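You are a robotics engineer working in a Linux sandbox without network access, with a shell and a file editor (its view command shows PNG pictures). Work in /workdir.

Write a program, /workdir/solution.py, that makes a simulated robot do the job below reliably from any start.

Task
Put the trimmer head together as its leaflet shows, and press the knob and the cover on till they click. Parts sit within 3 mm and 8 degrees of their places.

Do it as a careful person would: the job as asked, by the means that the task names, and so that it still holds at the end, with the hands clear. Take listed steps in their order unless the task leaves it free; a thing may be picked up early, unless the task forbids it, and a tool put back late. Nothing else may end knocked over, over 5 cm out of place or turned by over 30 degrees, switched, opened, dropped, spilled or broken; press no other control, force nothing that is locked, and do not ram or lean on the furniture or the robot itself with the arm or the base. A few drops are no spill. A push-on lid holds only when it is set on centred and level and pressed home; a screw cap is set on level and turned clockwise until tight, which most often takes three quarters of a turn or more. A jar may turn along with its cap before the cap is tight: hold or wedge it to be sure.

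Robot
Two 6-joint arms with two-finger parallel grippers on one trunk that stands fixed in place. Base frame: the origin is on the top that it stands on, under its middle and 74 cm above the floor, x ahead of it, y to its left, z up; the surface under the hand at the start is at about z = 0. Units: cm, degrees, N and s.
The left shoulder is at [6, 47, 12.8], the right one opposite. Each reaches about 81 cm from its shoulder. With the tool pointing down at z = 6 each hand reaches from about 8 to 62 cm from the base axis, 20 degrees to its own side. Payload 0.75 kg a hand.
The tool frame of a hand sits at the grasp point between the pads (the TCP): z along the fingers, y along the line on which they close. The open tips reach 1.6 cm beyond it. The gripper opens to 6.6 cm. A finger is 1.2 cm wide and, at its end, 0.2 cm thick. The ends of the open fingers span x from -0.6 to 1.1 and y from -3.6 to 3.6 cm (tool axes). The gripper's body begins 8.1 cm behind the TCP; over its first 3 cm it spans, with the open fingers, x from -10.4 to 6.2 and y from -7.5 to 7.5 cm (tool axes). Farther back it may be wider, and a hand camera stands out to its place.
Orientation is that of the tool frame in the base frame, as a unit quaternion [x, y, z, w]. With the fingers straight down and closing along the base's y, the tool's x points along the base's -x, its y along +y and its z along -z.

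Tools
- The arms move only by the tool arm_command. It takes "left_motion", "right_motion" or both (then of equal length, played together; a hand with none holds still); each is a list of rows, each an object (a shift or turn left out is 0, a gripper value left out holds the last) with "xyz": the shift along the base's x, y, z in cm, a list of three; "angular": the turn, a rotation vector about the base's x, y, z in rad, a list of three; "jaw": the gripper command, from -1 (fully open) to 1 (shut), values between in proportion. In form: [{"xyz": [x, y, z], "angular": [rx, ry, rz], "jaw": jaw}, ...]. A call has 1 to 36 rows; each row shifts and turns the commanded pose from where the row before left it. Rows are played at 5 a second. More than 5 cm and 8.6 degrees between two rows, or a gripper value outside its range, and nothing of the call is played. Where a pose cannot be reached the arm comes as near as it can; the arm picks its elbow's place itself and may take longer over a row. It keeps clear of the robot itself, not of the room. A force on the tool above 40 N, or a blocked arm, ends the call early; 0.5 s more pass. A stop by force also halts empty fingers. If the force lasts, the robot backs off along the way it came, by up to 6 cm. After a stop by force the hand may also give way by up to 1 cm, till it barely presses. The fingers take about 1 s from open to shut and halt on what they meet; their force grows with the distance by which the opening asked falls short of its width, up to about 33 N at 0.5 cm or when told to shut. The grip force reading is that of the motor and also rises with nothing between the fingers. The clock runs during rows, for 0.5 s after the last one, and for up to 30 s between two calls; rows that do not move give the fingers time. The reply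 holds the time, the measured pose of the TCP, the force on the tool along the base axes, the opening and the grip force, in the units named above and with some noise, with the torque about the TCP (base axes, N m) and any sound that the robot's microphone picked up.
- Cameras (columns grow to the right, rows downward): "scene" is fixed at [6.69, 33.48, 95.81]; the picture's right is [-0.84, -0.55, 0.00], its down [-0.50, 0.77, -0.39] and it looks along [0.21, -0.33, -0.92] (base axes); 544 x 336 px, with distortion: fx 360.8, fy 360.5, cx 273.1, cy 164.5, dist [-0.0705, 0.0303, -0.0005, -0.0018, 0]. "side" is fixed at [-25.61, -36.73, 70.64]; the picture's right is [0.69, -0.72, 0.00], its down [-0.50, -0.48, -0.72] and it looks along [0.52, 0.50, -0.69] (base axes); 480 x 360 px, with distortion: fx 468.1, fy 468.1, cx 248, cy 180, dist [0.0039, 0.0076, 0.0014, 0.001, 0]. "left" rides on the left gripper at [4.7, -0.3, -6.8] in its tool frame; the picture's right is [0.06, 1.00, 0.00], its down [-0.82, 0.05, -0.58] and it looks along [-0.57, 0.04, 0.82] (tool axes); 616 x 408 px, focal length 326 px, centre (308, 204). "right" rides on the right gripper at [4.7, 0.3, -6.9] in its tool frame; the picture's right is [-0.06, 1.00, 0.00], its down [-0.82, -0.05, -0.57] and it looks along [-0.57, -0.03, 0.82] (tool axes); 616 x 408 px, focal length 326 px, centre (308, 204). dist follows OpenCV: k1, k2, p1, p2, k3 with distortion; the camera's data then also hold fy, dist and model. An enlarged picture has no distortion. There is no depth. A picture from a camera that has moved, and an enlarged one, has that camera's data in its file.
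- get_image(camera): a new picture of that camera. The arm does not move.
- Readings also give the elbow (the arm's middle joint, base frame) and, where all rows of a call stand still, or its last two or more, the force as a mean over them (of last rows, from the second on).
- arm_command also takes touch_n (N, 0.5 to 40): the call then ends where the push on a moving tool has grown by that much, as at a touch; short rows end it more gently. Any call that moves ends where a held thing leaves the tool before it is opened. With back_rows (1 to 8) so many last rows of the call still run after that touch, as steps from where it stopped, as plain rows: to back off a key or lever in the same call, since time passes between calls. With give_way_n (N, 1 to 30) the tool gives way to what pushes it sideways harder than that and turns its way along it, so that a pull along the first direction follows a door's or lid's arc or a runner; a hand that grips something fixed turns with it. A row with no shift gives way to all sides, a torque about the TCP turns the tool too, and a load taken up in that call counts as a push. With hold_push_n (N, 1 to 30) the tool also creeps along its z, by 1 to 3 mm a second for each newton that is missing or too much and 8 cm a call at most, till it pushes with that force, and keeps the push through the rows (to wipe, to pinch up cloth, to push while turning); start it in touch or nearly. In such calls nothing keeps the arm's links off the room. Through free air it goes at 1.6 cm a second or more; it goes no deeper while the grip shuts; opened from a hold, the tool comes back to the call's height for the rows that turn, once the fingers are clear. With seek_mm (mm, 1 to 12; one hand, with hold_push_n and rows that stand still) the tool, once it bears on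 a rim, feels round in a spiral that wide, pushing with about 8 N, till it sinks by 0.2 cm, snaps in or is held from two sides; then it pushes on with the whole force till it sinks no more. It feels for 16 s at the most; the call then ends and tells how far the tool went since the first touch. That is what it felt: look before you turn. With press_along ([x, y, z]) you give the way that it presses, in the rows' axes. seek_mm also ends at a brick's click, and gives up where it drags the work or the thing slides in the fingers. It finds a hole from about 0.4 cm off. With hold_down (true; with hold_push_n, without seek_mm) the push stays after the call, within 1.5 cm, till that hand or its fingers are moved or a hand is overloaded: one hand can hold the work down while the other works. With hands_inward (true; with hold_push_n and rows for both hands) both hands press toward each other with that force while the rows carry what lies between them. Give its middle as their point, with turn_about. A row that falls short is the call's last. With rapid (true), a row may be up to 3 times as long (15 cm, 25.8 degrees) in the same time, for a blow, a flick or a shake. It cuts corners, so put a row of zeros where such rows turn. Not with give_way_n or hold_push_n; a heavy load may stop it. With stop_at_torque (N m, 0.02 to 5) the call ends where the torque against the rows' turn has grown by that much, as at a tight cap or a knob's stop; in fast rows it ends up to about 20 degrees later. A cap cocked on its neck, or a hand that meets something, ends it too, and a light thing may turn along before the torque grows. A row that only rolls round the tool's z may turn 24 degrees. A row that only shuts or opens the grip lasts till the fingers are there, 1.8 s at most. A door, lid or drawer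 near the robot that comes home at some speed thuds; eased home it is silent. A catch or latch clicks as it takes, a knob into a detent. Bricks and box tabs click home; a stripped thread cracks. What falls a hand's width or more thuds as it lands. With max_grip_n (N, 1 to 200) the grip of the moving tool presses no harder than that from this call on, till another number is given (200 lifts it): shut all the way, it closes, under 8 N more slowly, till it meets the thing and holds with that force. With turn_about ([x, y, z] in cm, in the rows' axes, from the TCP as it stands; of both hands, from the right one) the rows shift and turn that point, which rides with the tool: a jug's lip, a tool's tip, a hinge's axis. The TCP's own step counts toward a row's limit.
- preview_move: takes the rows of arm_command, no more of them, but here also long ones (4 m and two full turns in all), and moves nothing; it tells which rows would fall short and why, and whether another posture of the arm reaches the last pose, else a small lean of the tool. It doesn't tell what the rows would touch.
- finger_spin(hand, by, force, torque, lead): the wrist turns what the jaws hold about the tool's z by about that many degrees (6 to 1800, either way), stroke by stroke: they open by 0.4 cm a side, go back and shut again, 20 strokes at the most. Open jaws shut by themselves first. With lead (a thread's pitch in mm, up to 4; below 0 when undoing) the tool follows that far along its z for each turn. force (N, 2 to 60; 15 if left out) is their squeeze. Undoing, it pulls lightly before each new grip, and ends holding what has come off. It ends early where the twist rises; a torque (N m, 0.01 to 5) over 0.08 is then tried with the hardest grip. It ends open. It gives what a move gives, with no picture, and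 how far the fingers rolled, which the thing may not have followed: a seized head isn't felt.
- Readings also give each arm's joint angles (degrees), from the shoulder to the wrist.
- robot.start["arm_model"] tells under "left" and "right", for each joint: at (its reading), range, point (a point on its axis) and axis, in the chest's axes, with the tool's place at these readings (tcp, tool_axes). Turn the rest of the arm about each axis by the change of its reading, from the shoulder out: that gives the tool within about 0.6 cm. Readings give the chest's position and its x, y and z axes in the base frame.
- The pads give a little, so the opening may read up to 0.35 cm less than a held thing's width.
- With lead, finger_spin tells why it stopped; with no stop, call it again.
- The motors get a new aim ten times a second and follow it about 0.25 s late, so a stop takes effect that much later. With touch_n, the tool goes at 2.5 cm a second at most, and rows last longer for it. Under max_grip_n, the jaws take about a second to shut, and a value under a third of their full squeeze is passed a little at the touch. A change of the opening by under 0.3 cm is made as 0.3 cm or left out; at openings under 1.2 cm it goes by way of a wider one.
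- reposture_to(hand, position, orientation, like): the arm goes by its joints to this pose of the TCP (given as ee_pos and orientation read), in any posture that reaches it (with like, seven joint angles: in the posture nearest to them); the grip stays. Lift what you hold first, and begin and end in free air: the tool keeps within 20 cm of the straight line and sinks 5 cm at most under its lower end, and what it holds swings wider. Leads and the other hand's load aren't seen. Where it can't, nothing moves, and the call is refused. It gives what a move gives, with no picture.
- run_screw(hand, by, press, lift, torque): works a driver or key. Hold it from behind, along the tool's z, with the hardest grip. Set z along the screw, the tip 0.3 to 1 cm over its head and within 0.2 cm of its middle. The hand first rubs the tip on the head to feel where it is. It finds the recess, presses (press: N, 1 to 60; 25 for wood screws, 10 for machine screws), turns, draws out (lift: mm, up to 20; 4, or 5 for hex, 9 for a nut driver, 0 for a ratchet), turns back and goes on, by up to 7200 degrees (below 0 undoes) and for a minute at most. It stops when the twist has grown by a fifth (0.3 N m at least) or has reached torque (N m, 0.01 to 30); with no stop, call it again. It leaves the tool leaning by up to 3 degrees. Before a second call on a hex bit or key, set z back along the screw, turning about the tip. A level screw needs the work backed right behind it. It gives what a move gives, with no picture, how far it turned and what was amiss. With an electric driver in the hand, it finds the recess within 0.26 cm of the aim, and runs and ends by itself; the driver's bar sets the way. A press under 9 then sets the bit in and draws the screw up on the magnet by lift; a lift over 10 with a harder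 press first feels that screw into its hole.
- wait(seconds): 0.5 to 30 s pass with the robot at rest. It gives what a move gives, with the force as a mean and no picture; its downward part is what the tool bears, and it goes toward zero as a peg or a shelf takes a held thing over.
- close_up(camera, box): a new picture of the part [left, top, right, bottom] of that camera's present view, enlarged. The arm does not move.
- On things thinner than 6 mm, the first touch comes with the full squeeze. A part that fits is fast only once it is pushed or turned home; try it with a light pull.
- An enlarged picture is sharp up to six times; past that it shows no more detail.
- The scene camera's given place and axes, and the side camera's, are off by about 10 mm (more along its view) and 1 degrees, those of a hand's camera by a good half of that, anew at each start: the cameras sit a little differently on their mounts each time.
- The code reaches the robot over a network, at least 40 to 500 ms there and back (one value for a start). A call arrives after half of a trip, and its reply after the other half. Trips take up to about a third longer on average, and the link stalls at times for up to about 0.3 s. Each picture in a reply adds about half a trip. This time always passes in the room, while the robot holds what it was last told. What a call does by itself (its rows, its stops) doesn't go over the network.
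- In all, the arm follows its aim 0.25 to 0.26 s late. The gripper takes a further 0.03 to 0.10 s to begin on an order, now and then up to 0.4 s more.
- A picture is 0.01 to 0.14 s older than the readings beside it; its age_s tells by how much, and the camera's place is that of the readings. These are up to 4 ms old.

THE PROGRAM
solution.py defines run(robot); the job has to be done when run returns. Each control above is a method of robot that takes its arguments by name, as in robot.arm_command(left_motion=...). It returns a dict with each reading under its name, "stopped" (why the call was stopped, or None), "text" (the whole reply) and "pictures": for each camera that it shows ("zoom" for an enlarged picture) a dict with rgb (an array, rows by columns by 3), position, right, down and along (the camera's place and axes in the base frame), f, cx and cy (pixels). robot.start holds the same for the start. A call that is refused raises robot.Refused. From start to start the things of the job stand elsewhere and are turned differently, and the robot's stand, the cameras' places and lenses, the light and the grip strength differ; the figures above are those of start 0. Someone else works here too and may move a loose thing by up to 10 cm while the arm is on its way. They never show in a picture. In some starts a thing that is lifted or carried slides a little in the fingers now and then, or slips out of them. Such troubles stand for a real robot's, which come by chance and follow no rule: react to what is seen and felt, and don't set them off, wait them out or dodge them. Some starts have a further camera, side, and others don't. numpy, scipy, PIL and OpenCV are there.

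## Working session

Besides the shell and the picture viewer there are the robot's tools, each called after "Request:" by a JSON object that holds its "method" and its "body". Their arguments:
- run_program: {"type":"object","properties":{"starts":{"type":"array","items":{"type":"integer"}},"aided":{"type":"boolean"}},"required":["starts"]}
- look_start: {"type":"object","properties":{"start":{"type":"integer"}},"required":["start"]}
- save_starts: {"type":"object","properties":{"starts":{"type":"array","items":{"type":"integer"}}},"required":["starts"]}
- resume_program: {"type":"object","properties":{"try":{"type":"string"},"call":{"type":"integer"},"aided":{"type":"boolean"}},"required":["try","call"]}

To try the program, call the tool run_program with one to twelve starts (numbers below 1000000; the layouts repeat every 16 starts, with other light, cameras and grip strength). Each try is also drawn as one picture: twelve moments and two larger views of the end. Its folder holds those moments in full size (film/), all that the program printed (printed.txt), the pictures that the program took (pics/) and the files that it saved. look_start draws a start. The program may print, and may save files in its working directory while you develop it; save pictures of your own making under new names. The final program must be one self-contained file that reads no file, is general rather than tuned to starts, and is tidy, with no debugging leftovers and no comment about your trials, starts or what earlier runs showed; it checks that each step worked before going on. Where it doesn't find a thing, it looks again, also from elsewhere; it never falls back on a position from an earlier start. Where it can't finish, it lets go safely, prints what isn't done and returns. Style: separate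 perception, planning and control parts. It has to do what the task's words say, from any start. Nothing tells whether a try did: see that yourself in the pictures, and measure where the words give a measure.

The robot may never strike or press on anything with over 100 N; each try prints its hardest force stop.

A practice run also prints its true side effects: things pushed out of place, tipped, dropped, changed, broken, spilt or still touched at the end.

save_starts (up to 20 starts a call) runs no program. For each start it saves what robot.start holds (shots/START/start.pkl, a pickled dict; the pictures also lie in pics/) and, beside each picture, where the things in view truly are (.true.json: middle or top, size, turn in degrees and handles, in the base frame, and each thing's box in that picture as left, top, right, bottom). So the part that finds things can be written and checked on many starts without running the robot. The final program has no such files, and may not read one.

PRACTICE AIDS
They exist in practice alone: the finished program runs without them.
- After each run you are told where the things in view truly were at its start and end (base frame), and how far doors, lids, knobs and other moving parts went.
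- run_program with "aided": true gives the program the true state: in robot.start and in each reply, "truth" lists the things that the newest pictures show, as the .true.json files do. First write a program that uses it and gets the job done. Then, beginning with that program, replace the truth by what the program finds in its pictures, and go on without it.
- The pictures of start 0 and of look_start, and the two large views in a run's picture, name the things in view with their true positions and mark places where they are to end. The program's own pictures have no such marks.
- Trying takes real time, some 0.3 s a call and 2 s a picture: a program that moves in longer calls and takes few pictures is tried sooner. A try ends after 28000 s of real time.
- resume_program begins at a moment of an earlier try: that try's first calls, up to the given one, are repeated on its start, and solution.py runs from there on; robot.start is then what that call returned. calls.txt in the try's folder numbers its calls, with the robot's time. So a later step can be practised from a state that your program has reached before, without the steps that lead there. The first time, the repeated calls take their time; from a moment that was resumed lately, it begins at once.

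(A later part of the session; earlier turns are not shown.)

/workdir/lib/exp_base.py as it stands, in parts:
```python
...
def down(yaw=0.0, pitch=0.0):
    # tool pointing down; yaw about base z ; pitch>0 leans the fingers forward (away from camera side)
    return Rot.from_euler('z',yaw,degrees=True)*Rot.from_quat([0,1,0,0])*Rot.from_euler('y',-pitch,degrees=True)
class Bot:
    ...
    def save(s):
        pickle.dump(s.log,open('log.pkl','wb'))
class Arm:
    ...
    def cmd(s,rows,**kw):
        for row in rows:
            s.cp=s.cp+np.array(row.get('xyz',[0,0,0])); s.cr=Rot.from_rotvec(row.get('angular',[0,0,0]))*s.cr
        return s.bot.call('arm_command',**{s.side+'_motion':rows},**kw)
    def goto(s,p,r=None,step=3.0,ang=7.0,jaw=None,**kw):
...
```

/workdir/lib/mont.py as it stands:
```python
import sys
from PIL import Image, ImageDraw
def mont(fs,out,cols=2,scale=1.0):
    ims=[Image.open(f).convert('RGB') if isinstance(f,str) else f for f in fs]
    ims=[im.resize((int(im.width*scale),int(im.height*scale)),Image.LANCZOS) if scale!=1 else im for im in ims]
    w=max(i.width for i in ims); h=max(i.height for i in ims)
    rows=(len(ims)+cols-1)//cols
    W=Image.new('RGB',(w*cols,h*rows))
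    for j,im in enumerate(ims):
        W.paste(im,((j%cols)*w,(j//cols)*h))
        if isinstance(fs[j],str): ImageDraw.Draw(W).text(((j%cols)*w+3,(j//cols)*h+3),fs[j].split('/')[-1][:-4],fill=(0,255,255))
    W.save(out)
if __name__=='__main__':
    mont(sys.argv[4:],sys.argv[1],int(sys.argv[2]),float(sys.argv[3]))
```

```bash
cd /workdir; d=$(ls -d runs/* | tail -1); cut -c1-130 $d/printed.txt | head -16; python3 lib/mont.py tmp/m.png 3 0.85 $(ls $d/pics/*zoom.png | head -12)
```

```text
0 0 t 4.7 p [30.45, -2.31, 11.85] err [-0.15 -0.61 -0.05] [-0.5 -0.1  0. ] F [-6.2, -9.7, -1.5] w 6.6 0.0 stop None
12 -25 t 7.8 p [33.44, -1.57, 11.95] err [-1.13 -0.25 -0.04] [ 0.3 -5.  -3. ] F [-4.9, -5.1, 0.2] w 6.6 0.0 stop None
57 0 t 11.8 p [30.99, -3.68, 9.96] err [-0.78 -0.39 -0.94] [ 3.7 -0.6 -3.1] F [7.4, 10.9, -0.8] w 6.6 0.1 stop None
102 0 t 15.6 p [31.95, -4.04, 10.8] err [-1.25 -0.48 -0.1 ] [ 4.1  3.5 -2.5] F [-5.9, -8.2, -1.6] w 6.6 0.0 stop None
102 30 t 19.0 p [33.04, -8.19, 8.95] err [-1.09 -0.22 -0.64] [ 3.3  4.8 -1.1] F [7.5, 6.8, -2.0] w 6.6 0.0 stop None
57 30 t 22.8 p [28.34, -7.59, 9.18] err [-0.97 -0.52 -0.41] [ 4.7 -0.1 -1.4] F [5.0, 6.3, -1.7] w 6.6 0.2 stop None
12 30 t 26.5 p [26.05, -4.47, 9.58] err [-0.48 -1.44 -0.01] [ 2.8 -4.3  5.4] F [-1.3, -7.3, 0.4] w 6.6 0.1 stop None
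-33 0 t 30.5 p [30.11, -1.51, 11.78] err [-0.84 -1.01 -0.12] [-0.  -7.4  4.4] F [-5.3, -10.3, -0.7] w 6.6 0.0 stop None
-33 25 t 33.7 p [26.94, 0.54, 10.92] err [-0.42 -1.3   0.01] [ 0.1 -3.8  5.8] F [-2.4, -11.9, -0.8] w 6.6 0.0 stop None
145 0 t 41.2 p [34.28, -4.12, 13.06] err [-0.57 -0.99  0.16] [-3.8  6.7  3.5] F [-9.3, -12.5, -4.2] w 6.6 0.0 stop None
100 -25 t 44.8 p [33.29, -2.32, 12.42] err [ 0.8  -2.4   0.43] [ 8.  13.3 17. ] F [-1.3, -3.5, 1.4] w 6.6 0.1 stop None
12 0 t 49.8 p [30.11, -4.81, 16.67] err [ 0.93 -2.34 -0.23] [ 3.  -8.7 20.2] F [6.1, 10.2, 1.9] w 6.6 0.0 stop None
12 0 t 52.8 p [31.69, -4.05, 9.94] err [ 0.16 -2.08  1.04] [ 4.2 -9.5 20.1] F [-0.5, 1.5, 2.7] w 6.6 0.1 stop None
E -20 -25 t 63.8 p [39.58, 20.17, 5.06] err [-0.43  0.2   0.2 ] [-0.4 -0.1  0.4] F [-8.9, 5.4, -1.0] w 6.6 0.1 stop None
E -20 0 t 67.0 p [38.31, 20.9, 4.57] err [-0.04  0.33 -0.33] [-0.   1.3  0.3] F [6.5, -4.2, -2.5] w 6.6 0.1 stop None
E -60 0 t 70.6 p [38.14, 21.16, 4.52] err [-0.56  0.17 -0.38] [-0.   1.7 -0. ] F [-1.5, -0.4, -2.9] w 6.6 0.1 stop None
```

View /workdir/tmp/m.png

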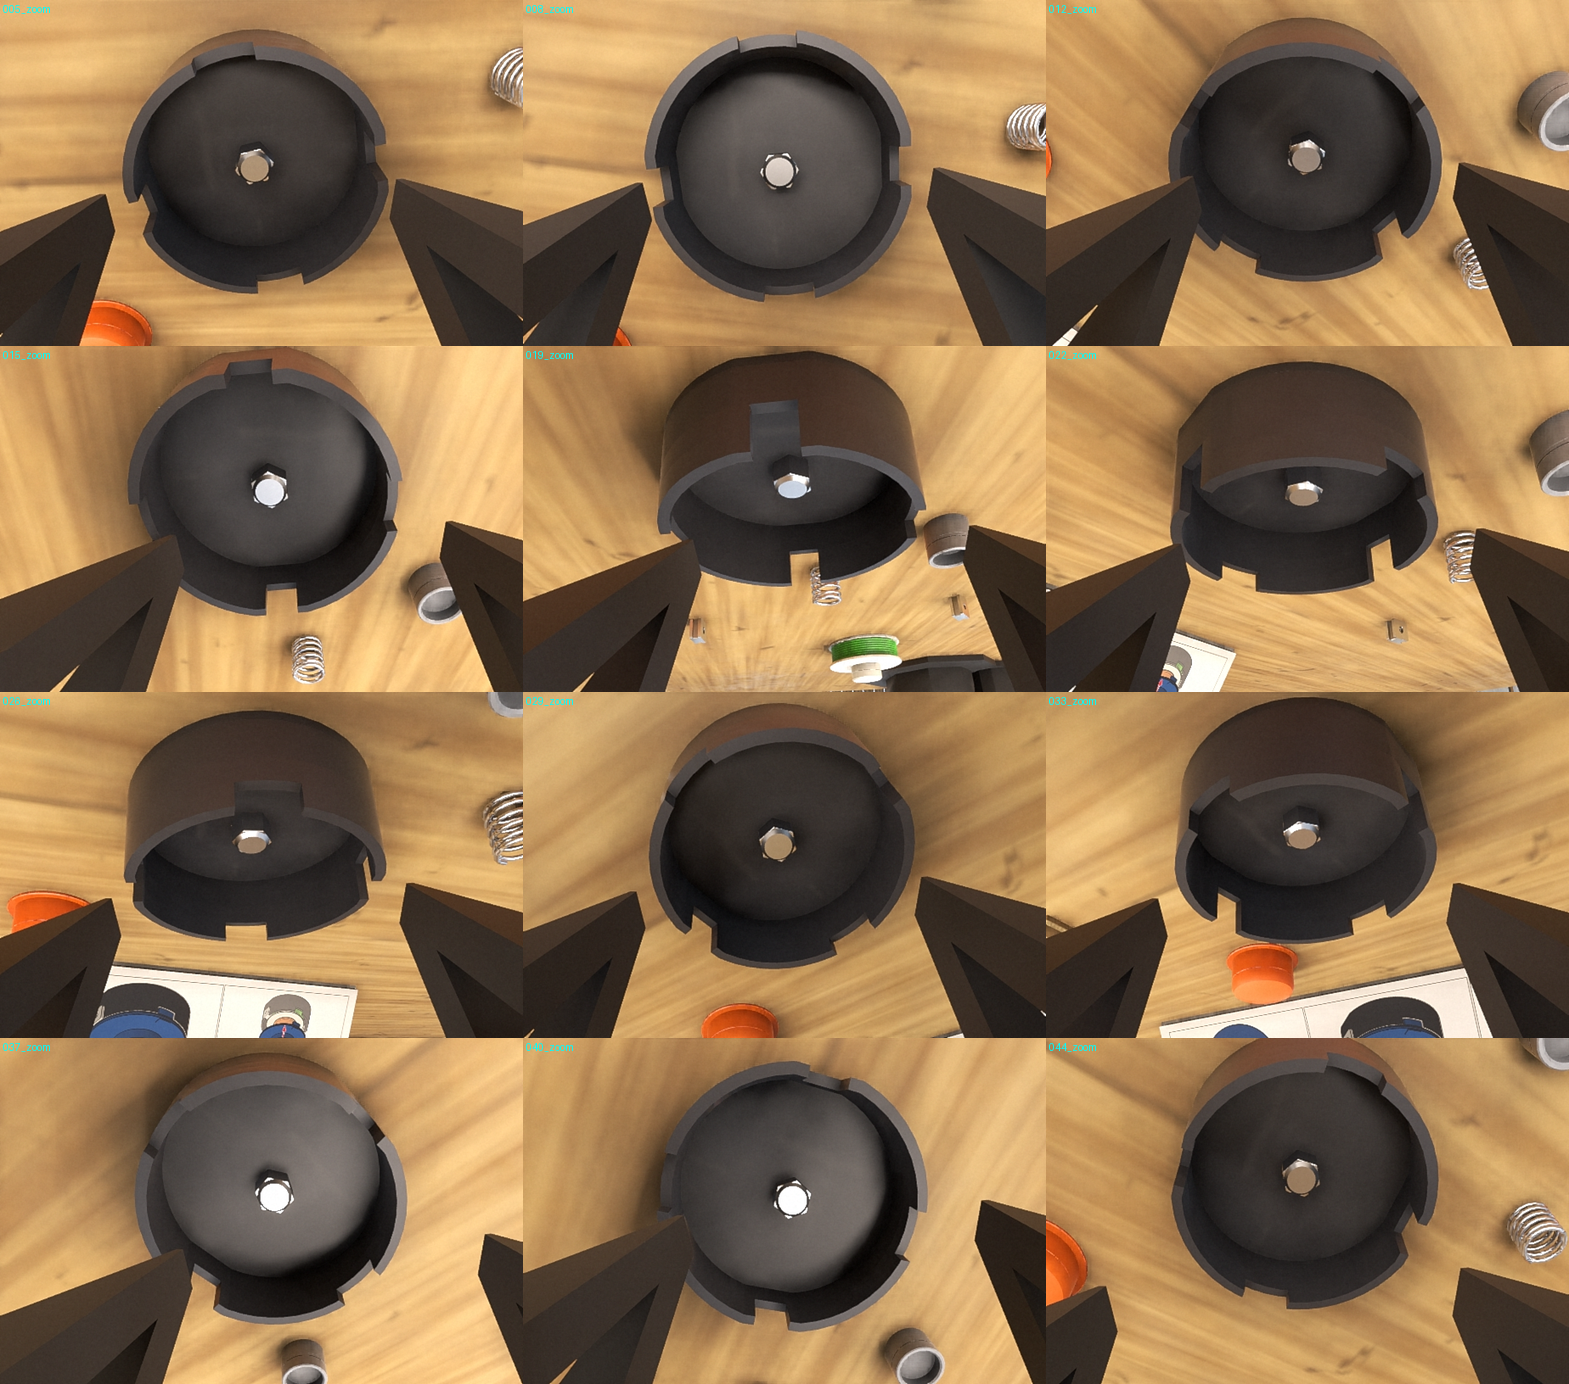

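```bash
cd /workdir; python3 - <<'EOF'
import pickle,numpy as np
from scipy.spatial.transform import Rotation as Rot
L=pickle.load(open('runs/004_start0/log.pkl','rb'))
for e in L[:75]:
    if e['name']=='arm_command':
        side='left' if 'left_motion' in e['kw'] else 'right'
        r=e['r']
        extra=[l for l in r['text'].split('\n') if not any(l.startswith(k) for k in ['clock','left_','right_','chest','left joints','right joints'])]
        print(side,len(e['kw'][side+'_motion']),r['clock'],r[side+'_joint angles'],np.round(np.array(r[side+'_ee_pos'])-e['cmd'][side][0],2),np.round(np.degrees((Rot.from_quat(r[side+'_orientation'])*Rot.from_quat(e['cmd'][side][1]).inv()).as_rotvec()),1),extra)
EOF
d=runs/004_start0; python3 lib/mont.py tmp/m.png 3 0.85 $(ls $d/pics/*zoom.png | sed -n '14,18p;19,20p;34,35p;39,41p')
```

```text
left 8 2.4 [15.9, -19.3, 0.0, 98.9, 0.6, 100.3, 16.1] [ 0.23 -0.07  0.56] [-0.6 -0.   0.1] []
right 6 4.7 [61.4, 32.6, 0.0, 63.3, -0.2, 84.4, 61.5] [-0.15 -0.61 -0.05] [-0.5 -0.1  0. ] []
right 4 7.8 [53.8, 59.4, 0.0, 15.5, 15.5, 119.0, 50.8] [-1.13 -0.25 -0.04] [ 0.3 -5.  -3. ] ['right hand out of reach, approached as far as the arm can: row 4 (row 4: the arm is stretched; short by 0.9 cm and 6.0 degrees)']
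right 8 11.8 [59.5, 28.3, 0.0, 74.2, 1.3, 73.9, 5.3] [-0.78 -0.39 -0.94] [ 3.7 -0.6 -3.1] []
right 7 15.6 [56.8, 29.8, 0.0, 70.3, 5.3, 78.5, -43.7] [-1.25 -0.48 -0.1 ] [ 4.1  3.5 -2.5] []
right 5 19.0 [42.7, 17.8, 0.0, 100.3, 39.7, 52.7, -79.2] [-1.09 -0.22 -0.64] [ 3.3  4.8 -1.1] []
right 7 22.8 [60.7, 5.8, 0.0, 117.1, -1.7, 23.2, 7.1] [-0.97 -0.52 -0.41] [ 4.7 -0.1 -1.4] []
right 7 26.5 [76.4, 14.7, 0.0, 103.9, -39.9, 47.9, 83.2] [-0.48 -1.44 -0.01] [ 2.8 -4.3  5.4] ["right hand out of reach, approached as far as the arm can: row 7 (row 7: the arm would meet the robot's body; short by 0.6 cm and 6.0 degrees)"]
right 8 30.5 [64.7, 30.9, 0.0, 66.6, -6.7, 79.2, 94.3] [-0.84 -1.01 -0.12] [-0.  -7.4  4.4] []
right 4 33.7 [76.6, 37.8, 0.0, 60.6, -27.8, 87.4, 106.9] [-0.42 -1.3   0.01] [ 0.1 -3.8  5.8] ["right hand out of reach, approached as far as the arm can: row 4 (row 4: the arm would meet the robot's body; short by 0.4 cm and 2.0 degrees)"]
right 26 41.2 [55.3, 39.9, 0.0, 48.4, 3.2, 98.6, -93.0] [-0.57 -0.99  0.16] [-3.8  6.7  3.5] []
right 8 44.8 [60.8, 59.8, 0.0, 13.0, -6.9, 122.4, -61.4] [ 0.8  -2.4   0.43] [ 8.  13.3 17. ] ['right hand out of reach, approached as far as the arm can: row 6 (row 6: the arm is stretched; short by 0.5 cm and 6.0 degrees)']
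right 13 49.8 [62.3, 20.4, 0.0, 74.3, -5.1, 77.7, 30.8] [ 0.93 -2.34 -0.23] [ 3.  -8.7 20.2] []
right 3 52.8 [61.0, 24.6, 0.0, 80.8, -5.2, 65.4, 30.6] [ 0.16 -2.08  1.04] [ 4.2 -9.5 20.1] []
right 11 57.4 [32.5, -19.5, 0.0, 105.2, -2.2, 84.6, 12.2] [ 0.8  -2.12  0.66] [ 1.7 -9.9 20.3] []
left 4 59.2 [15.5, -20.6, 0.0, 118.7, 0.7, 81.4, 15.8] [-0.08  0.1   0.8 ] [-0.8 -0.5  0.3] []
left 8 61.8 [38.6, 12.5, 0.0, 82.8, 0.4, 84.8, 19.3] [-0.24  0.3   0.06] [-0.2  0.3  0.8] []
left 5 63.8 [35.5, 36.8, 0.0, 72.9, 6.8, 94.3, 14.8] [-0.43  0.2   0.2 ] [-0.4 -0.1  0.4] []
left 4 67.0 [38.5, 19.5, 0.0, 99.5, 0.9, 62.0, 18.3] [-0.04  0.33 -0.33] [-0.   1.3  0.3] []
left 6 70.6 [38.3, 19.3, 0.0, 99.9, 1.2, 62.1, -22.3] [-0.56  0.17 -0.38] [-0.   1.7 -0. ] []
left 5 74.0 [28.8, 3.0, 0.0, 127.9, 34.9, 29.0, -59.6] [-0.26 -0.09 -0.1 ] [ 0.   1.6 -0.9] []
left 6 77.6 [48.9, 0.0, 0.0, 134.1, -48.6, 20.9, 71.0] [-0.17  0.38  0.39] [-0.5  0.2 -0.2] []
left 5 81.0 [49.1, -11.9, 0.0, 120.6, -23.4, 43.2, 41.8] [-0.04  0.15 -0.77] [ 0.4  0.8 -0.4] []
left 8 83.6 [68.4, 21.7, 0.0, 69.2, -0.3, 89.0, 48.3] [-0.04  0.37  0.03] [-0.1 -0.3 -0.1] []
left 5 85.8 [61.1, 41.3, 0.0, 64.5, 15.8, 93.4, 39.9] [-0.36  0.43  0.07] [ 0.3 -0.4  0.3] []
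left 4 89.0 [69.0, 27.3, 0.0, 87.0, 0.2, 66.4, 49.0] [-0.07  0.33 -0.7 ] [0.5 0.4 0.2] []
left 6 92.6 [68.5, 26.9, 0.0, 87.8, 0.8, 66.2, 8.1] [-0.34  0.3  -0.73] [ 0.6  1.  -0. ] []
left 5 96.0 [71.3, 7.6, 0.0, 121.4, -13.5, 23.0, 22.6] [ 0.13  0.36 -0.3 ] [0.7 0.9 0. ] []
left 6 98.9 [76.4, 7.8, 0.0, 121.3, -33.1, 26.5, 54.7] [1.59 2.09 0.44] [  2.    3.1 -28.3] ["left hand out of reach, approached as far as the arm can: row 3 (row 3: the arm would meet the robot's body; short by 0.5 cm and 7.0 degrees)"]
```

View /workdir/tmp/m.png

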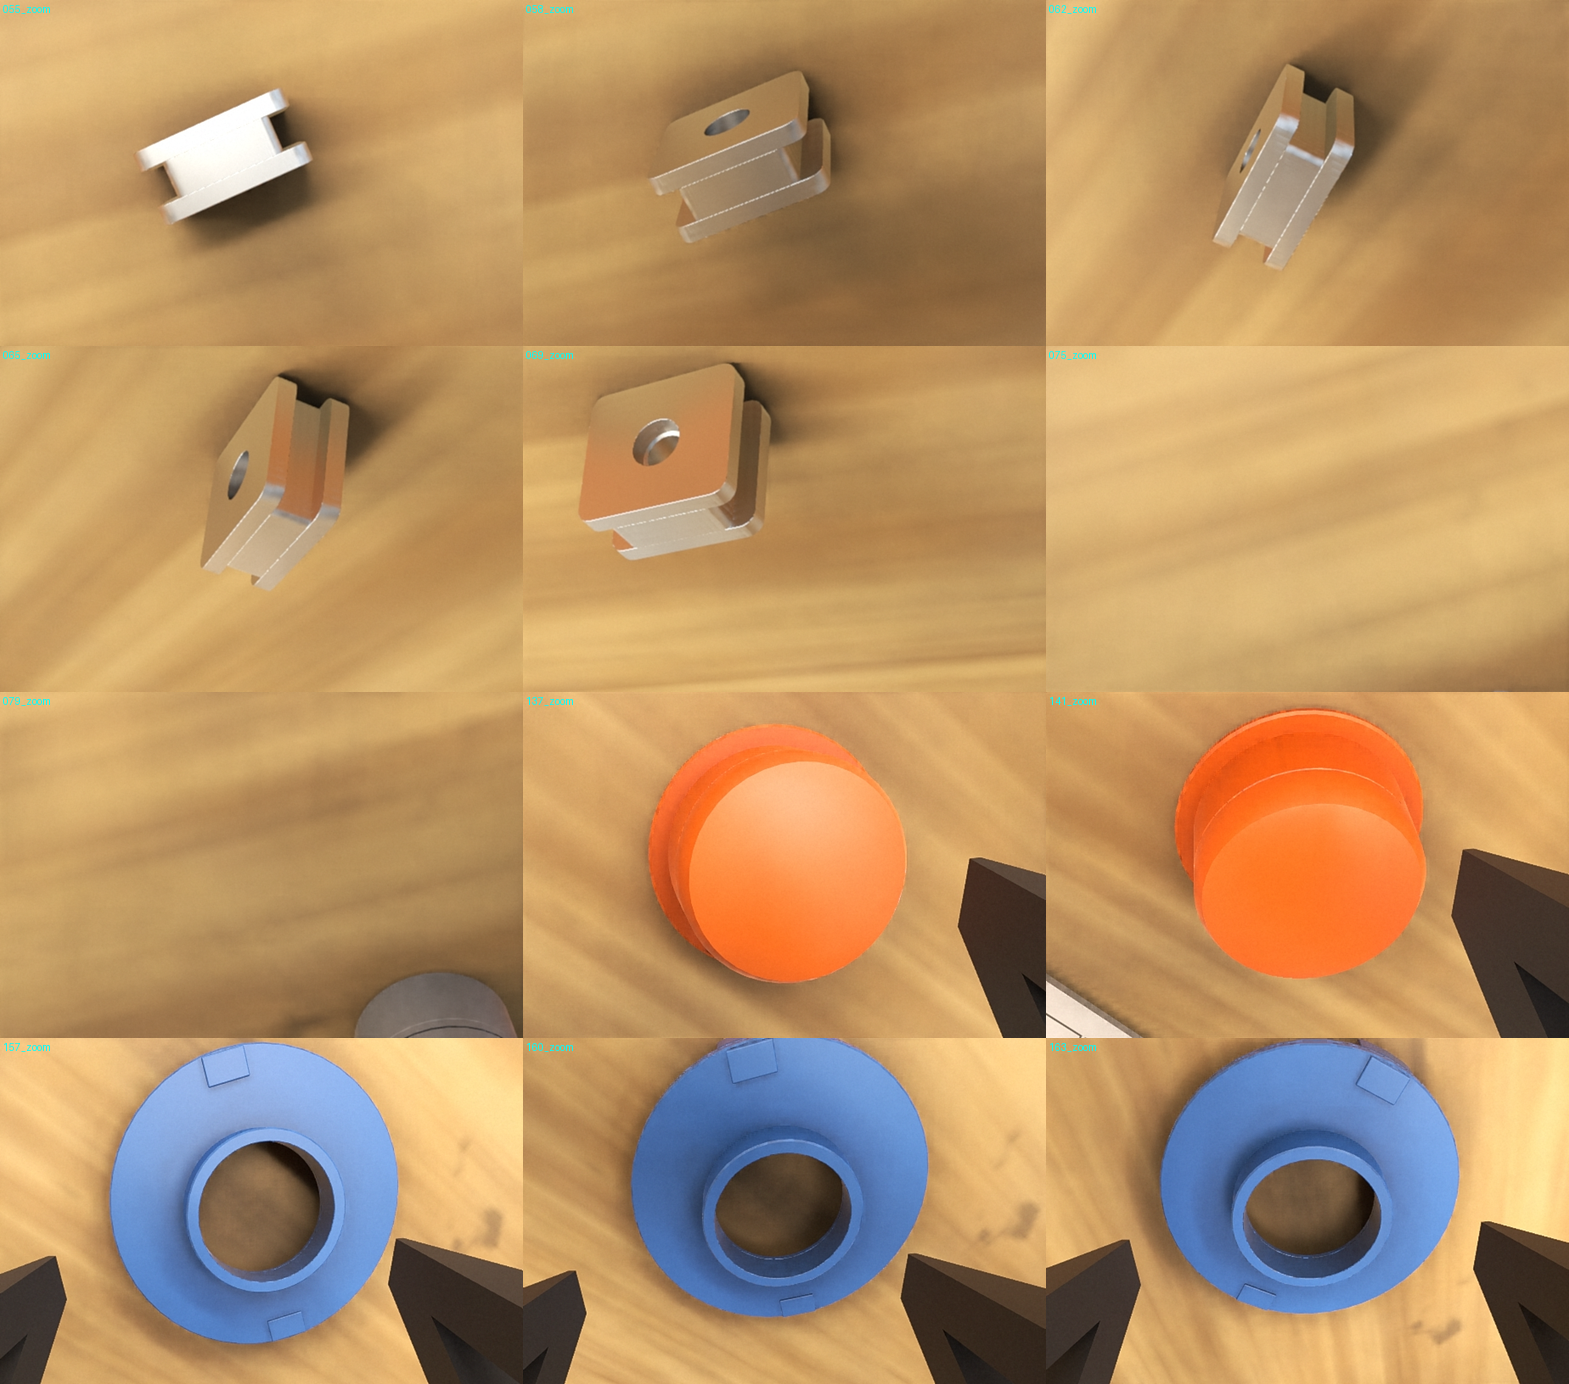

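```bash
cd /workdir; cat > lib/kin0.py <<'EOF'
import numpy as np
from scipy.spatial.transform import Rotation as Rot
def rotm(w): return Rot.from_rotvec(w).as_matrix()
def rotv(R): return Rot.from_matrix(R).as_rotvec()
class Chain:
    def __init__(s,start,side):
        m=start['arm_model'][side]; s.use=[0,1,3,4,5,6]
        o=np.array(start['chest position'])
        s.at=np.radians(m['at'])[s.use]; s.pt=np.array(m['point'])[s.use]+o
        ax=np.array(m['axis'])[s.use]; s.ax=ax/np.linalg.norm(ax,axis=1)[:,None]
        s.tcp=np.array(m['tcp'])+o
        u,_,vt=np.linalg.svd(np.array(m['tool_axes']).T); s.R0=u@vt
        s.lim=np.radians(m['range'])[s.use]
    def fk(s,q,jac=False):
        R=np.eye(3); t=np.zeros(3); A=[];P=[]
        for i in range(6):
            A.append(R@s.ax[i]); P.append(R@s.pt[i]+t)
            Ri=rotm(s.ax[i]*(q[i]-s.at[i])); t=t+R@(s.pt[i]-Ri@s.pt[i]); R=R@Ri
        p=R@s.tcp+t; R=R@s.R0
        if not jac: return p,R
        A=np.array(A);P=np.array(P)
        return p,R,np.vstack([np.cross(A,p-P).T,A.T]),P
    def ik(s,p,R,q):
        q=np.array(q,float)
        for _ in range(50):
            p0,R0,J,_=s.fk(q,True)
            e=np.r_[p-p0,rotv(R@R0.T)]
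            d=np.linalg.solve(J,e); d*=min(1,0.3/max(1e-9,abs(d).max())); q+=d
            if abs(d).max()<1e-7: break
        return q
EOF
python3 - <<'EOF'
import pickle,sys; sys.path.insert(0,'lib')
from kin0 import *
np.set_printoptions(precision=2,suppress=True,linewidth=150)
L=pickle.load(open('runs/004_start0/log.pkl','rb'))
for side in ['left','right']:
    C=Chain(L[0]['r'],side)
    print(C.fk(np.zeros(6),True)[3], C.fk(np.zeros(6)))
    E=[]
    for e in L:
        if e['name']=='arm_command' and side+'_motion' in e['kw']:
            r=e['r']; q=np.radians(r[side+'_joint angles'])[C.use]
            p,R=C.fk(q)
            qi=C.ik(np.array(r[side+'_ee_pos']),Rot.from_quat(r[side+'_orientation']).as_matrix(),q)
            E.append(np.r_[np.array(r[side+'_ee_pos'])-p,np.degrees(rotv(Rot.from_quat(r[side+'_orientation']).as_matrix()@R.T)),np.degrees(qi-q)])
    E=np.array(E); print(E.mean(0)); print(E.std(0))
for i in range(16):
    s=pickle.load(open(f'shots/{i}/start.pkl','rb'))
    o=[]
    for side in ['left','right']:
        p=s['pictures'][side]; R=Rot.from_quat(s[side+'_orientation']).as_matrix()
        o+=[p['f'],p['cx'],p['cy'],p['rgb'].shape,R.T@(p['position']-s[side+'_ee_pos']),R.T@p['along'], s['arm_model'][side]['point'][0]]
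    print(*o, s['pictures']['scene']['f'])
EOF
```

```text
[[ 6.   46.99  8.  ]
 [ 6.   46.99 12.8 ]
 [11.95 46.99 42.8 ]
 [11.96 46.99 62.81]
 [11.95 46.99 72.8 ]
 [11.95 47.   83.27]] (array([11.95, 46.99, 92.78]), array([[ 1.,  0., -0.],
       [-0.,  1.,  0.],
       [ 0., -0.,  1.]]))
[ 0.    0.01  0.   -0.03  0.01 -0.   -0.03 -0.02  0.03  0.04 -0.03 -0.05]
[0.02 0.02 0.03 0.07 0.07 0.06 0.05 0.05 0.06 0.1  0.07 0.13]
[[  6.   -47.01   8.  ]
 [  6.   -47.01  12.8 ]
 [ 11.95 -47.01  42.81]
 [ 11.96 -47.01  62.8 ]
 [ 11.96 -47.01  72.8 ]
 [ 11.96 -47.01  83.28]] (array([ 11.95, -47.01,  92.78]), array([[ 1., -0., -0.],
       [ 0.,  1., -0.],
       [ 0.,  0.,  1.]]))
[ 0.01  0.02  0.01  0.01 -0.    0.02  0.    0.06 -0.12  0.    0.04  0.01]
[0.03 0.02 0.03 0.07 0.06 0.06 0.05 0.25 0.47 0.09 0.26 0.11]
326.0 308.0 204.0 (408, 616, 3) [ 4.69 -0.24 -6.81] [-0.57  0.03  0.82] [6.0, 47.0, -4.8] 326.0 308.0 204.0 (408, 616, 3) [ 4.76  0.25 -6.98] [-0.57 -0.04  0.82] [6.0, -47.0, -4.8] 360.8
326.0 308.0 204.0 (408, 616, 3) [ 4.65 -0.28 -6.82] [-0.57  0.03  0.82] [6.0, 47.0, -4.8] 326.0 308.0 204.0 (408, 616, 3) [ 4.75  0.31 -6.97] [-0.57 -0.03  0.82] [6.0, -47.0, -4.8] 383.4
326.0 308.0 204.0 (408, 616, 3) [ 4.7  -0.21 -6.83] [-0.57  0.03  0.82] [6.0, 47.0, -4.8] 326.0 308.0 204.0 (408, 616, 3) [ 4.71  0.25 -6.93] [-0.57 -0.03  0.82] [6.0, -47.0, -4.8] 426.9
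326.0 308.0 204.0 (408, 616, 3) [ 4.79 -0.3  -6.82] [-0.57  0.03  0.82] [6.0, 47.0, -4.8] 326.0 308.0 204.0 (408, 616, 3) [ 4.65  0.26 -6.97] [-0.57 -0.04  0.82] [6.0, -47.0, -4.8] 426.9
326.0 308.0 204.0 (408, 616, 3) [ 4.76 -0.28 -6.86] [-0.57  0.03  0.82] [6.0, 47.0, -4.8] 326.0 308.0 204.0 (408, 616, 3) [ 4.64  0.27 -6.95] [-0.57 -0.03  0.82] [6.0, -47.0, -4.8] 416.6
326.0 308.0 204.0 (408, 616, 3) [ 4.66 -0.25 -6.83] [-0.57  0.03  0.82] [6.0, 47.0, -4.8] 326.0 308.0 204.0 (408, 616, 3) [ 4.77  0.29 -6.93] [-0.57 -0.04  0.82] [6.0, -47.0, -4.8] 392.1
326.0 308.0 204.0 (408, 616, 3) [ 4.67 -0.35 -6.86] [-0.57  0.03  0.82] [6.0, 47.0, -4.8] 326.0 308.0 204.0 (408, 616, 3) [ 4.7   0.34 -6.94] [-0.57 -0.04  0.82] [6.0, -47.0, -4.8] 426.9
326.0 308.0 204.0 (408, 616, 3) [ 4.64 -0.31 -6.82] [-0.58  0.04  0.82] [6.0, 47.0, -4.8] 326.0 308.0 204.0 (408, 616, 3) [ 4.93  0.35 -6.81] [-0.58 -0.03  0.82] [6.0, -47.0, -4.8] 383.4
326.0 308.0 204.0 (408, 616, 3) [ 4.63 -0.28 -6.83] [-0.57  0.03  0.82] [6.0, 47.0, -4.8] 326.0 308.0 204.0 (408, 616, 3) [ 4.75  0.3  -6.92] [-0.57 -0.03  0.82] [6.0, -47.0, -4.8] 394.2
326.0 308.0 204.0 (408, 616, 3) [ 4.69 -0.23 -6.84] [-0.57  0.03  0.82] [6.0, 47.0, -4.8] 326.0 308.0 204.0 (408, 616, 3) [ 4.76  0.24 -6.97] [-0.57 -0.04  0.82] [6.0, -47.0, -4.8] 426.9
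326.0 308.0 204.0 (408, 616, 3) [ 4.63 -0.32 -6.84] [-0.58  0.03  0.82] [6.0, 47.0, -4.8] 326.0 308.0 204.0 (408, 616, 3) [ 4.89  0.32 -6.8 ] [-0.57 -0.03  0.82] [6.0, -47.0, -4.8] 364.8
326.0 308.0 204.0 (408, 616, 3) [ 4.69 -0.19 -6.82] [-0.57  0.04  0.82] [6.0, 47.0, -4.8] 326.0 308.0 204.0 (408, 616, 3) [ 4.75  0.24 -6.96] [-0.57 -0.03  0.82] [6.0, -47.0, -4.8] 352.4
326.0 308.0 204.0 (408, 616, 3) [ 4.68 -0.23 -6.85] [-0.57  0.03  0.82] [6.0, 47.0, -4.8] 326.0 308.0 204.0 (408, 616, 3) [ 4.75  0.23 -6.92] [-0.58 -0.03  0.82] [6.0, -47.0, -4.8] 422.6
326.0 308.0 204.0 (408, 616, 3) [ 4.71 -0.24 -6.85] [-0.58  0.03  0.82] [6.0, 47.0, -4.8] 326.0 308.0 204.0 (408, 616, 3) [ 4.7   0.26 -6.91] [-0.57 -0.04  0.82] [6.0, -47.0, -4.8] 364.1
326.0 308.0 204.0 (408, 616, 3) [ 4.65 -0.3  -6.85] [-0.58  0.04  0.82] [6.0, 47.0, -4.8] 326.0 308.0 204.0 (408, 616, 3) [ 4.77  0.36 -6.95] [-0.58 -0.04  0.82] [6.0, -47.0, -4.8] 410.8
326.0 308.0 204.0 (408, 616, 3) [ 4.77 -0.28 -6.83] [-0.57  0.04  0.82] [6.0, 47.0, -4.8] 326.0 308.0 204.0 (408, 616, 3) [ 4.63  0.25 -6.95] [-0.57 -0.03  0.82] [6.0, -47.0, -4.8] 387.2
```

```bash
cd /workdir; cat lib/exp_base.py lib/kin0.py > solution.py; cat >> solution.py <<'EOF'
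def run(robot):
    B=Bot(robot); R=B.arm['right']; L=B.arm['left']
    C=Chain(robot.start,'right')
    try:
        L.goto([30,40,28],down())
        R.goto([30,-5,10],down(40))
        q=C.ik(R.cp,R.cr.as_matrix(),np.radians(B.st['right_joint angles'])[C.use])
        def step(dq,rows=1,hold=0):
            nonlocal q
            q=q+np.radians(dq); p,M=C.fk(q)
            d=p-R.cp; w=rotv(M@R.cr.as_matrix().T)
            R.cmd([{'xyz':(d/rows).tolist(),'angular':(w/rows).tolist()}]*rows+[{}]*hold)
            B.log[-1]['qc']=q.copy()
        s=np.array([1,1,1,1,1,1.])*np.array([.15,.15,.25,.2,.2,.2])
        for i in range(14): step(s)
        for i in range(4): step(0*s,hold=8)
        for i in range(26): step(-s)
        for i in range(4): step(0*s,hold=8)
        for i in range(24): step(s)
        rng=np.random.default_rng(0)
        off=12*s
        for i in range(40):
            t=rng.normal(size=6)*s*8; step(t-off,rows=int(rng.integers(1,4))); off=t
        for p in [[15,0,6],[10,0,6],[8,10,6],[20,30,6],[5,-28,6]]:
            r=robot.preview_move(right_motion=[{'xyz':(np.array(p)-R.cp).tolist()}]); print(p,{k:v for k,v in r.items() if k in('text','stopped')}, list(r))
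    finally:
        B.save()
EOF
```

```text
(no output)
```

Request:
{"method": "run_program", "body": {"starts": [0]}}

```text
start 0: the program crashed; ended at 131 s after 94 calls; force stops 0; side effects: none; picture: runs/005_start0/film.png
truly, at the start (base frame, cm): trimmer head housing middle [32.8, -1.7, 1.9], turned -78.0 degrees; line eyelet middle [39.1, 20.3, 0.9], turned 9.0 degrees; line eyelet middle [16.6, 15.1, 0.9], turned -136.0 degrees; drive hub middle [23.3, 3.3, 1.1], turned 161.0 degrees; bump spring middle [29.5, 9.1, 1.3], turned 8.0 degrees; wound spool middle [21.3, 29.7, 2.2], turned -94.0 degrees; bump knob middle [43.9, -10.6, 1.4], turned -23.0 degrees; spool cover middle [15.0, -13.4, 1.3], turned -38.0 degrees; trimmer head leaflet middle [61.4, -5.8, 13.3], turned -98.0 degrees
truly, at the end (base frame, cm): trimmer head housing middle [32.8, -1.7, 1.9], turned -78.0 degrees; line eyelet middle [39.1, 20.3, 0.9], turned 9.0 degrees; line eyelet middle [16.6, 15.1, 0.9], turned -136.0 degrees; drive hub middle [23.3, 3.3, 1.1], turned 161.0 degrees; bump spring middle [29.5, 9.1, 1.3], turned 8.0 degrees; wound spool middle [21.3, 29.7, 2.2], turned -94.0 degrees; bump knob middle [43.9, -10.6, 1.4], turned -23.0 degrees; spool cover middle [15.0, -13.4, 1.3], turned -38.0 degrees; trimmer head leaflet middle [61.4, -5.8, 13.3], turned -98.0 degrees
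Traceback (most recent call last):
  File "solution.py", line 111, in run
    t=rng.normal(size=6)*s*8; step(t-off,rows=int(rng.integers(1,4))); off=t
                              ~~~~^^^^^^^^^^^^^^^^^^^^^^^^^^^^^^^^^^^
  File "solution.py", line 100, in step
    R.cmd([{'xyz':(d/rows).tolist(),'angular':(w/rows).tolist()}]*rows+[{}]*hold)
    ~~~~~^^^^^^^^^^^^^^^^^^^^^^^^^^^^^^^^^^^^^^^^^^^^^^^^^^^^^^^^^^^^^^^^^^^^^^^^
  File "solution.py", line 36, in cmd
    return s.bot.call('arm_command',**{s.side+'_motion':rows},**kw)
           ~~~~~~~~~~^^^^^^^^^^^^^^^^^^^^^^^^^^^^^^^^^^^^^^^^^^^^^^
  File "solution.py", line 16, in call
    r=getattr(s.robot,name)(**kw)
Refused: row 1 steps farther than a row can; nothing moved
```

```bash
cd /workdir; python3 - <<'EOF'
import pickle,sys,glob; sys.path.insert(0,'lib')
from kin0 import *
np.set_printoptions(precision=2,suppress=True,linewidth=190,floatmode='fixed',sign=' ')
L=pickle.load(open(sorted(glob.glob('runs/*'))[-1]+'/log.pkl','rb'))
side='right';C=Chain(L[0]['r'],side); pq=None
for i,e in enumerate(L):
    if 'qc' in e:
        r=e['r']; q=np.radians(r[side+'_joint angles'])[C.use]
        qi=C.ik(np.array(r[side+'_ee_pos']),Rot.from_quat(r[side+'_orientation']).as_matrix(),q)
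        qi=(qi+q)/2
        if pq is not None: print(i,np.degrees(e['qc']-qi),np.degrees(qi-pq))
        pq=qi
EOF
```

```text
4 [ 0.73  1.11 -0.93 -0.74  0.31  0.49] [ 0.02  0.20  0.08  0.38  0.27  0.03]
5 [ 0.62  1.14 -0.96 -0.56  0.34  0.43] [ 0.26  0.13  0.28  0.02  0.17  0.26]
6 [ 0.74  1.20 -1.01 -0.67  0.56  0.46] [ 0.03  0.09  0.30  0.30 -0.02  0.17]
7 [ 0.62  1.17 -1.22 -0.49  0.68  0.29] [ 0.27  0.18  0.46  0.02  0.08  0.36]
8 [ 0.68  1.09 -1.10 -0.62  0.64  0.45] [ 0.09  0.23  0.13  0.34  0.24  0.05]
9 [ 0.51  1.16 -1.20 -0.45  0.56  0.18] [ 0.32  0.08  0.35  0.03  0.28  0.46]
10 [ 0.63  1.12 -0.97 -0.57  0.56  0.31] [ 0.03  0.20  0.01  0.31  0.20  0.08]
11 [ 0.50  1.12 -0.97 -0.40  0.64  0.19] [ 0.28  0.15  0.26  0.04  0.12  0.32]
12 [ 0.63  1.00 -0.95 -0.77  0.51  0.38] [ 0.02  0.27  0.23  0.57  0.33  0.01]
13 [ 0.50  0.98 -0.90 -0.66  0.36  0.22] [ 0.28  0.17  0.20  0.09  0.34  0.35]
14 [ 0.47  0.90 -0.80 -0.49  0.23  0.20] [ 0.18  0.22  0.15  0.03  0.34  0.22]
15 [ 0.59  0.85 -0.53 -0.56  0.19  0.29] [ 0.03  0.20 -0.03  0.27  0.23  0.11]
16 [ 0.46  1.04 -0.75 -0.41  0.38  0.23] [ 0.28 -0.03  0.47  0.05  0.01  0.26]
17 [ 0.45  1.02 -0.84 -0.41  0.36  0.17] [ 0.01  0.01  0.09 -0.00  0.02  0.06]
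18 [ 0.37  1.00 -0.86 -0.37  0.36  0.08] [ 0.08  0.02  0.02 -0.03 -0.00  0.09]
19 [ 0.37  0.92 -0.94 -0.41  0.37  0.09] [-0.00  0.08  0.08  0.04 -0.01 -0.01]
20 [ 0.37  0.93 -0.98 -0.41  0.41  0.09] [ 0.01 -0.01  0.04  0.00 -0.04  0.01]
21 [ 0.23  0.75 -1.11 -0.65  0.08 -0.09] [-0.01  0.03 -0.12  0.04  0.13 -0.02]
22 [ 0.04  0.63 -1.39 -0.55  0.29 -0.11] [ 0.04 -0.03  0.03 -0.30 -0.41 -0.18]
23 [-0.09  0.44 -1.48 -0.80  0.42 -0.28] [-0.02  0.04 -0.16  0.05 -0.33 -0.03]
24 [-0.15  0.33 -1.59 -0.86  0.25 -0.19] [-0.08 -0.04 -0.14 -0.14 -0.03 -0.29]
25 [-0.10  0.15 -1.47 -0.78  0.04 -0.12] [-0.20  0.03 -0.37 -0.28  0.01 -0.27]
26 [-0.15  0.02 -1.25 -0.71  0.07 -0.04] [-0.10 -0.02 -0.47 -0.27 -0.23 -0.28]
27 [-0.14 -0.13 -1.47 -0.65  0.33 -0.06] [-0.16 -0.01 -0.03 -0.26 -0.46 -0.18]
28 [-0.06 -0.27 -1.55 -0.88  0.17  0.15] [-0.23 -0.00 -0.17  0.03 -0.04 -0.41]
29 [-0.19 -0.36 -1.29 -0.56  0.04  0.05] [-0.02 -0.06 -0.51 -0.53 -0.08 -0.10]
30 [-0.02 -0.46 -1.20 -0.80 -0.02  0.46] [-0.32 -0.05 -0.34  0.04 -0.13 -0.61]
31 [-0.11 -0.60 -1.25 -0.66 -0.06  0.22] [-0.06 -0.01 -0.19 -0.34 -0.16  0.04]
32 [-0.14 -0.67 -1.22 -0.87 -0.13  0.24] [-0.12 -0.08 -0.28  0.01 -0.13 -0.22]
33 [ 0.00 -0.68 -1.17 -1.04 -0.09  0.43] [-0.29 -0.15 -0.30 -0.03 -0.24 -0.39]
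34 [-0.16 -0.60 -1.25 -0.55  0.00  0.14] [ 0.01 -0.22 -0.18 -0.69 -0.30  0.09]
35 [-0.00 -0.69 -1.22 -0.80 -0.09  0.31] [-0.31 -0.07 -0.27  0.05 -0.11 -0.37]
36 [-0.04 -0.70 -1.20 -0.99 -0.16  0.27] [-0.11 -0.13 -0.27 -0.02 -0.13 -0.16]
37 [-0.07 -0.40 -1.41 -0.90  0.51  0.34] [-0.12 -0.45 -0.04 -0.29 -0.86 -0.27]
38 [-0.03 -0.50 -1.06 -0.92 -0.11  0.41] [-0.19 -0.05 -0.60 -0.17  0.41 -0.28]
39 [-0.11 -0.65 -1.09 -0.74 -0.15  0.41] [-0.07 -0.00 -0.22 -0.38 -0.16 -0.19]
40 [ 0.05 -0.57 -1.34 -0.98 -0.01  0.19] [-0.31 -0.23 -0.01  0.04 -0.34  0.01]
41 [-0.07 -0.65 -1.28 -0.93 -0.07  0.23] [-0.03 -0.07 -0.31 -0.25 -0.14 -0.23]
42 [-0.05 -0.49 -1.52 -1.09  0.17  0.25] [-0.18 -0.31 -0.00 -0.03 -0.45 -0.22]
43 [ 0.01 -0.64 -1.14 -1.05 -0.19  0.26] [-0.20 -0.00 -0.63 -0.24  0.16 -0.21]
44 [ 0.02 -0.39 -1.27 -0.98  0.46  0.29] [-0.16 -0.40 -0.13 -0.27 -0.85 -0.23]
45 [ 0.11 -0.54 -0.89 -1.20 -0.24  0.38] [-0.24 -0.01 -0.63  0.02  0.50 -0.30]
46 [ 0.07 -0.70 -0.99 -1.08 -0.10  0.44] [-0.11  0.01 -0.15 -0.32 -0.34 -0.25]
47 [ 0.15 -0.60 -0.95 -1.09 -0.06  0.41] [-0.07 -0.10 -0.04  0.01 -0.04  0.03]
48 [ 0.16 -0.56 -0.96 -1.11 -0.01  0.42] [-0.01 -0.04  0.01  0.01 -0.05 -0.01]
49 [ 0.15 -0.48 -0.87 -1.07 -0.03  0.41] [ 0.01 -0.08 -0.09 -0.04  0.02  0.01]
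50 [ 0.18 -0.45 -0.90 -1.08  0.04  0.44] [-0.03 -0.04  0.03  0.01 -0.07 -0.03]
51 [ 0.34 -0.26 -0.58 -1.14 -0.00  0.63] [-0.02 -0.03 -0.06  0.26  0.25  0.00]
52 [ 0.48 -0.14 -0.37 -0.74  0.11  0.79] [ 0.02  0.03  0.04 -0.19  0.09  0.05]
53 [ 0.63  0.05 -0.68 -0.91  0.30  0.86] [-0.00 -0.04  0.56  0.36  0.00  0.13]
54 [ 0.54  0.21 -0.53 -0.67  0.23  0.58] [ 0.24 -0.01  0.10 -0.04  0.27  0.48]
55 [ 0.59  0.32 -0.62 -0.61  0.26  0.60] [ 0.10  0.04  0.34  0.13  0.17  0.19]
56 [ 0.67  0.48 -0.52 -0.57  0.18  0.62] [ 0.06 -0.00  0.15  0.16  0.28  0.17]
57 [ 0.70  0.66 -0.51 -0.69 -0.01  0.73] [ 0.13 -0.03  0.24  0.32  0.39  0.09]
58 [ 0.57  0.82 -0.88 -0.59  0.48  0.59] [ 0.28 -0.01  0.62  0.11 -0.29  0.34]
59 [ 0.74  0.87 -0.60 -0.82  0.17  0.81] [-0.02  0.09 -0.03  0.42  0.50 -0.01]
60 [ 0.76  1.06 -0.81 -0.87  0.51  0.85] [ 0.13 -0.04  0.46  0.26 -0.13  0.16]
61 [ 0.64  0.97 -0.66 -0.62  0.29  0.71] [ 0.27  0.24  0.10 -0.05  0.42  0.34]
62 [ 0.77  1.07 -0.82 -0.80  0.45  0.83] [ 0.01  0.05  0.41  0.38  0.04  0.08]
63 [ 0.69  0.91 -0.76 -0.61  0.33  0.63] [ 0.23  0.31  0.19  0.01  0.31  0.40]
64 [ 0.64  0.79 -0.79 -0.55  0.09  0.53] [ 0.20  0.27  0.28  0.14  0.44  0.29]
65 [ 0.58  0.93 -0.85 -0.56  0.43  0.49] [ 0.22  0.01  0.30  0.22 -0.13  0.24]
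66 [ 0.66  0.86 -0.58 -0.76  0.41  0.62] [ 0.06  0.22 -0.02  0.39  0.21  0.07]
67 [ 0.51  1.05 -0.82 -0.54  0.58  0.44] [ 0.30 -0.04  0.49 -0.01  0.03  0.37]
68 [ 0.64  1.09 -0.86 -0.64  0.67  0.45] [ 0.02  0.11  0.29  0.30  0.11  0.19]
69 [ 0.50  1.06 -0.70 -0.42  0.43  0.21] [ 0.29  0.19  0.09 -0.03  0.44  0.44]
70 [ 0.54  1.21 -1.15 -0.57  0.66  0.29] [ 0.11  0.00  0.70  0.35 -0.02  0.12]
71 [ 0.53  1.17 -1.05 -0.58  0.60  0.23] [ 0.16  0.18  0.15  0.21  0.25  0.26]
72 [ 0.63  1.29 -1.02 -0.69  0.69  0.37] [ 0.05  0.03  0.22  0.31  0.12  0.06]
73 [ 0.61  1.35 -1.30 -0.53  0.70  0.30] [ 0.17  0.09  0.53  0.04  0.18  0.27]
74 [ 0.65  1.40 -1.54 -0.72  0.85  0.53] [ 0.10  0.10  0.49  0.39  0.05 -0.03]
75 [-0.12 -0.33 -1.58 -0.60 -0.08  0.03] [-0.87 -0.23 -1.68 -2.35 -2.33 -1.33]
76 [ 0.58 -0.47 -1.58 -0.76  0.22 -0.13] [ 0.28 -0.55 -3.81 -1.01  0.63 -4.14]
77 [-0.03 -0.64 -0.63 -0.66  0.10  0.74] [-0.79 -0.48  0.11  0.03 -0.46  3.51]
78 [ 0.08  1.16 -1.08 -0.71  0.73  0.26] [ 0.00  1.34  0.58  1.48  1.33 -0.03]
79 [-0.03 -0.76 -0.73 -0.81  0.10  0.19] [-0.63 -0.83  0.07 -0.11 -2.43 -0.42]
80 [ 0.56  0.87 -0.92 -0.86  0.75  0.62] [ 0.95 -0.26  1.82 -1.35  0.76  1.16]
81 [ 0.52 -0.31 -0.70 -0.41  0.43 -0.11] [ 1.18 -0.59  2.10  2.74  1.77 -0.11]
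82 [ 0.42  1.53 -1.26 -0.77  0.49 -0.11] [ 0.06  2.03  1.13  0.31 -0.73 -2.35]
83 [ 0.08 -0.08 -1.38 -1.03  0.03  0.67] [-1.42  0.04 -6.05 -1.21  0.57  2.26]
84 [-0.11 -0.61 -1.05 -0.58 -0.03  0.21] [-0.60 -0.78 -0.10  1.70 -1.42 -0.12]
85 [ 0.42  1.25 -1.02 -0.70  0.17  0.09] [-0.05  0.56  4.94 -1.66 -2.93 -0.32]
86 [ 0.64 -0.23 -1.04 -1.00  0.71  0.67] [ 1.30 -1.16  1.03 -2.82  1.93  0.84]
87 [-0.09  1.01 -1.68 -0.50  0.20  0.00] [-0.41  1.91 -2.62  0.59  0.96 -2.58]
88 [ 0.61 -0.26 -1.02 -0.69  0.53  0.23] [-0.01 -0.44  1.55 -0.00  2.98  1.06]
89 [ 0.63 -0.49 -1.61 -0.76  0.24  0.50] [ 1.12 -0.99 -3.47  1.68 -0.76  0.44]
90 [-0.03 -0.72 -0.40 -0.63 -0.04 -0.05] [-2.84 -0.93  1.27  1.05 -1.64 -1.43]
91 [ 0.49 -0.41 -1.17 -0.89 -0.06  0.37] [ 2.13 -0.16 -1.66 -0.33 -3.31  1.92]
92 [-0.03  1.01 -0.82 -0.68  0.56  0.47] [-0.40  0.02  1.49 -0.10  1.76  1.56]
93 [ 0.71  1.02 -0.63 -0.62  0.61 -0.13] [ 0.00  1.09  1.73  0.09  2.52 -1.56]
```

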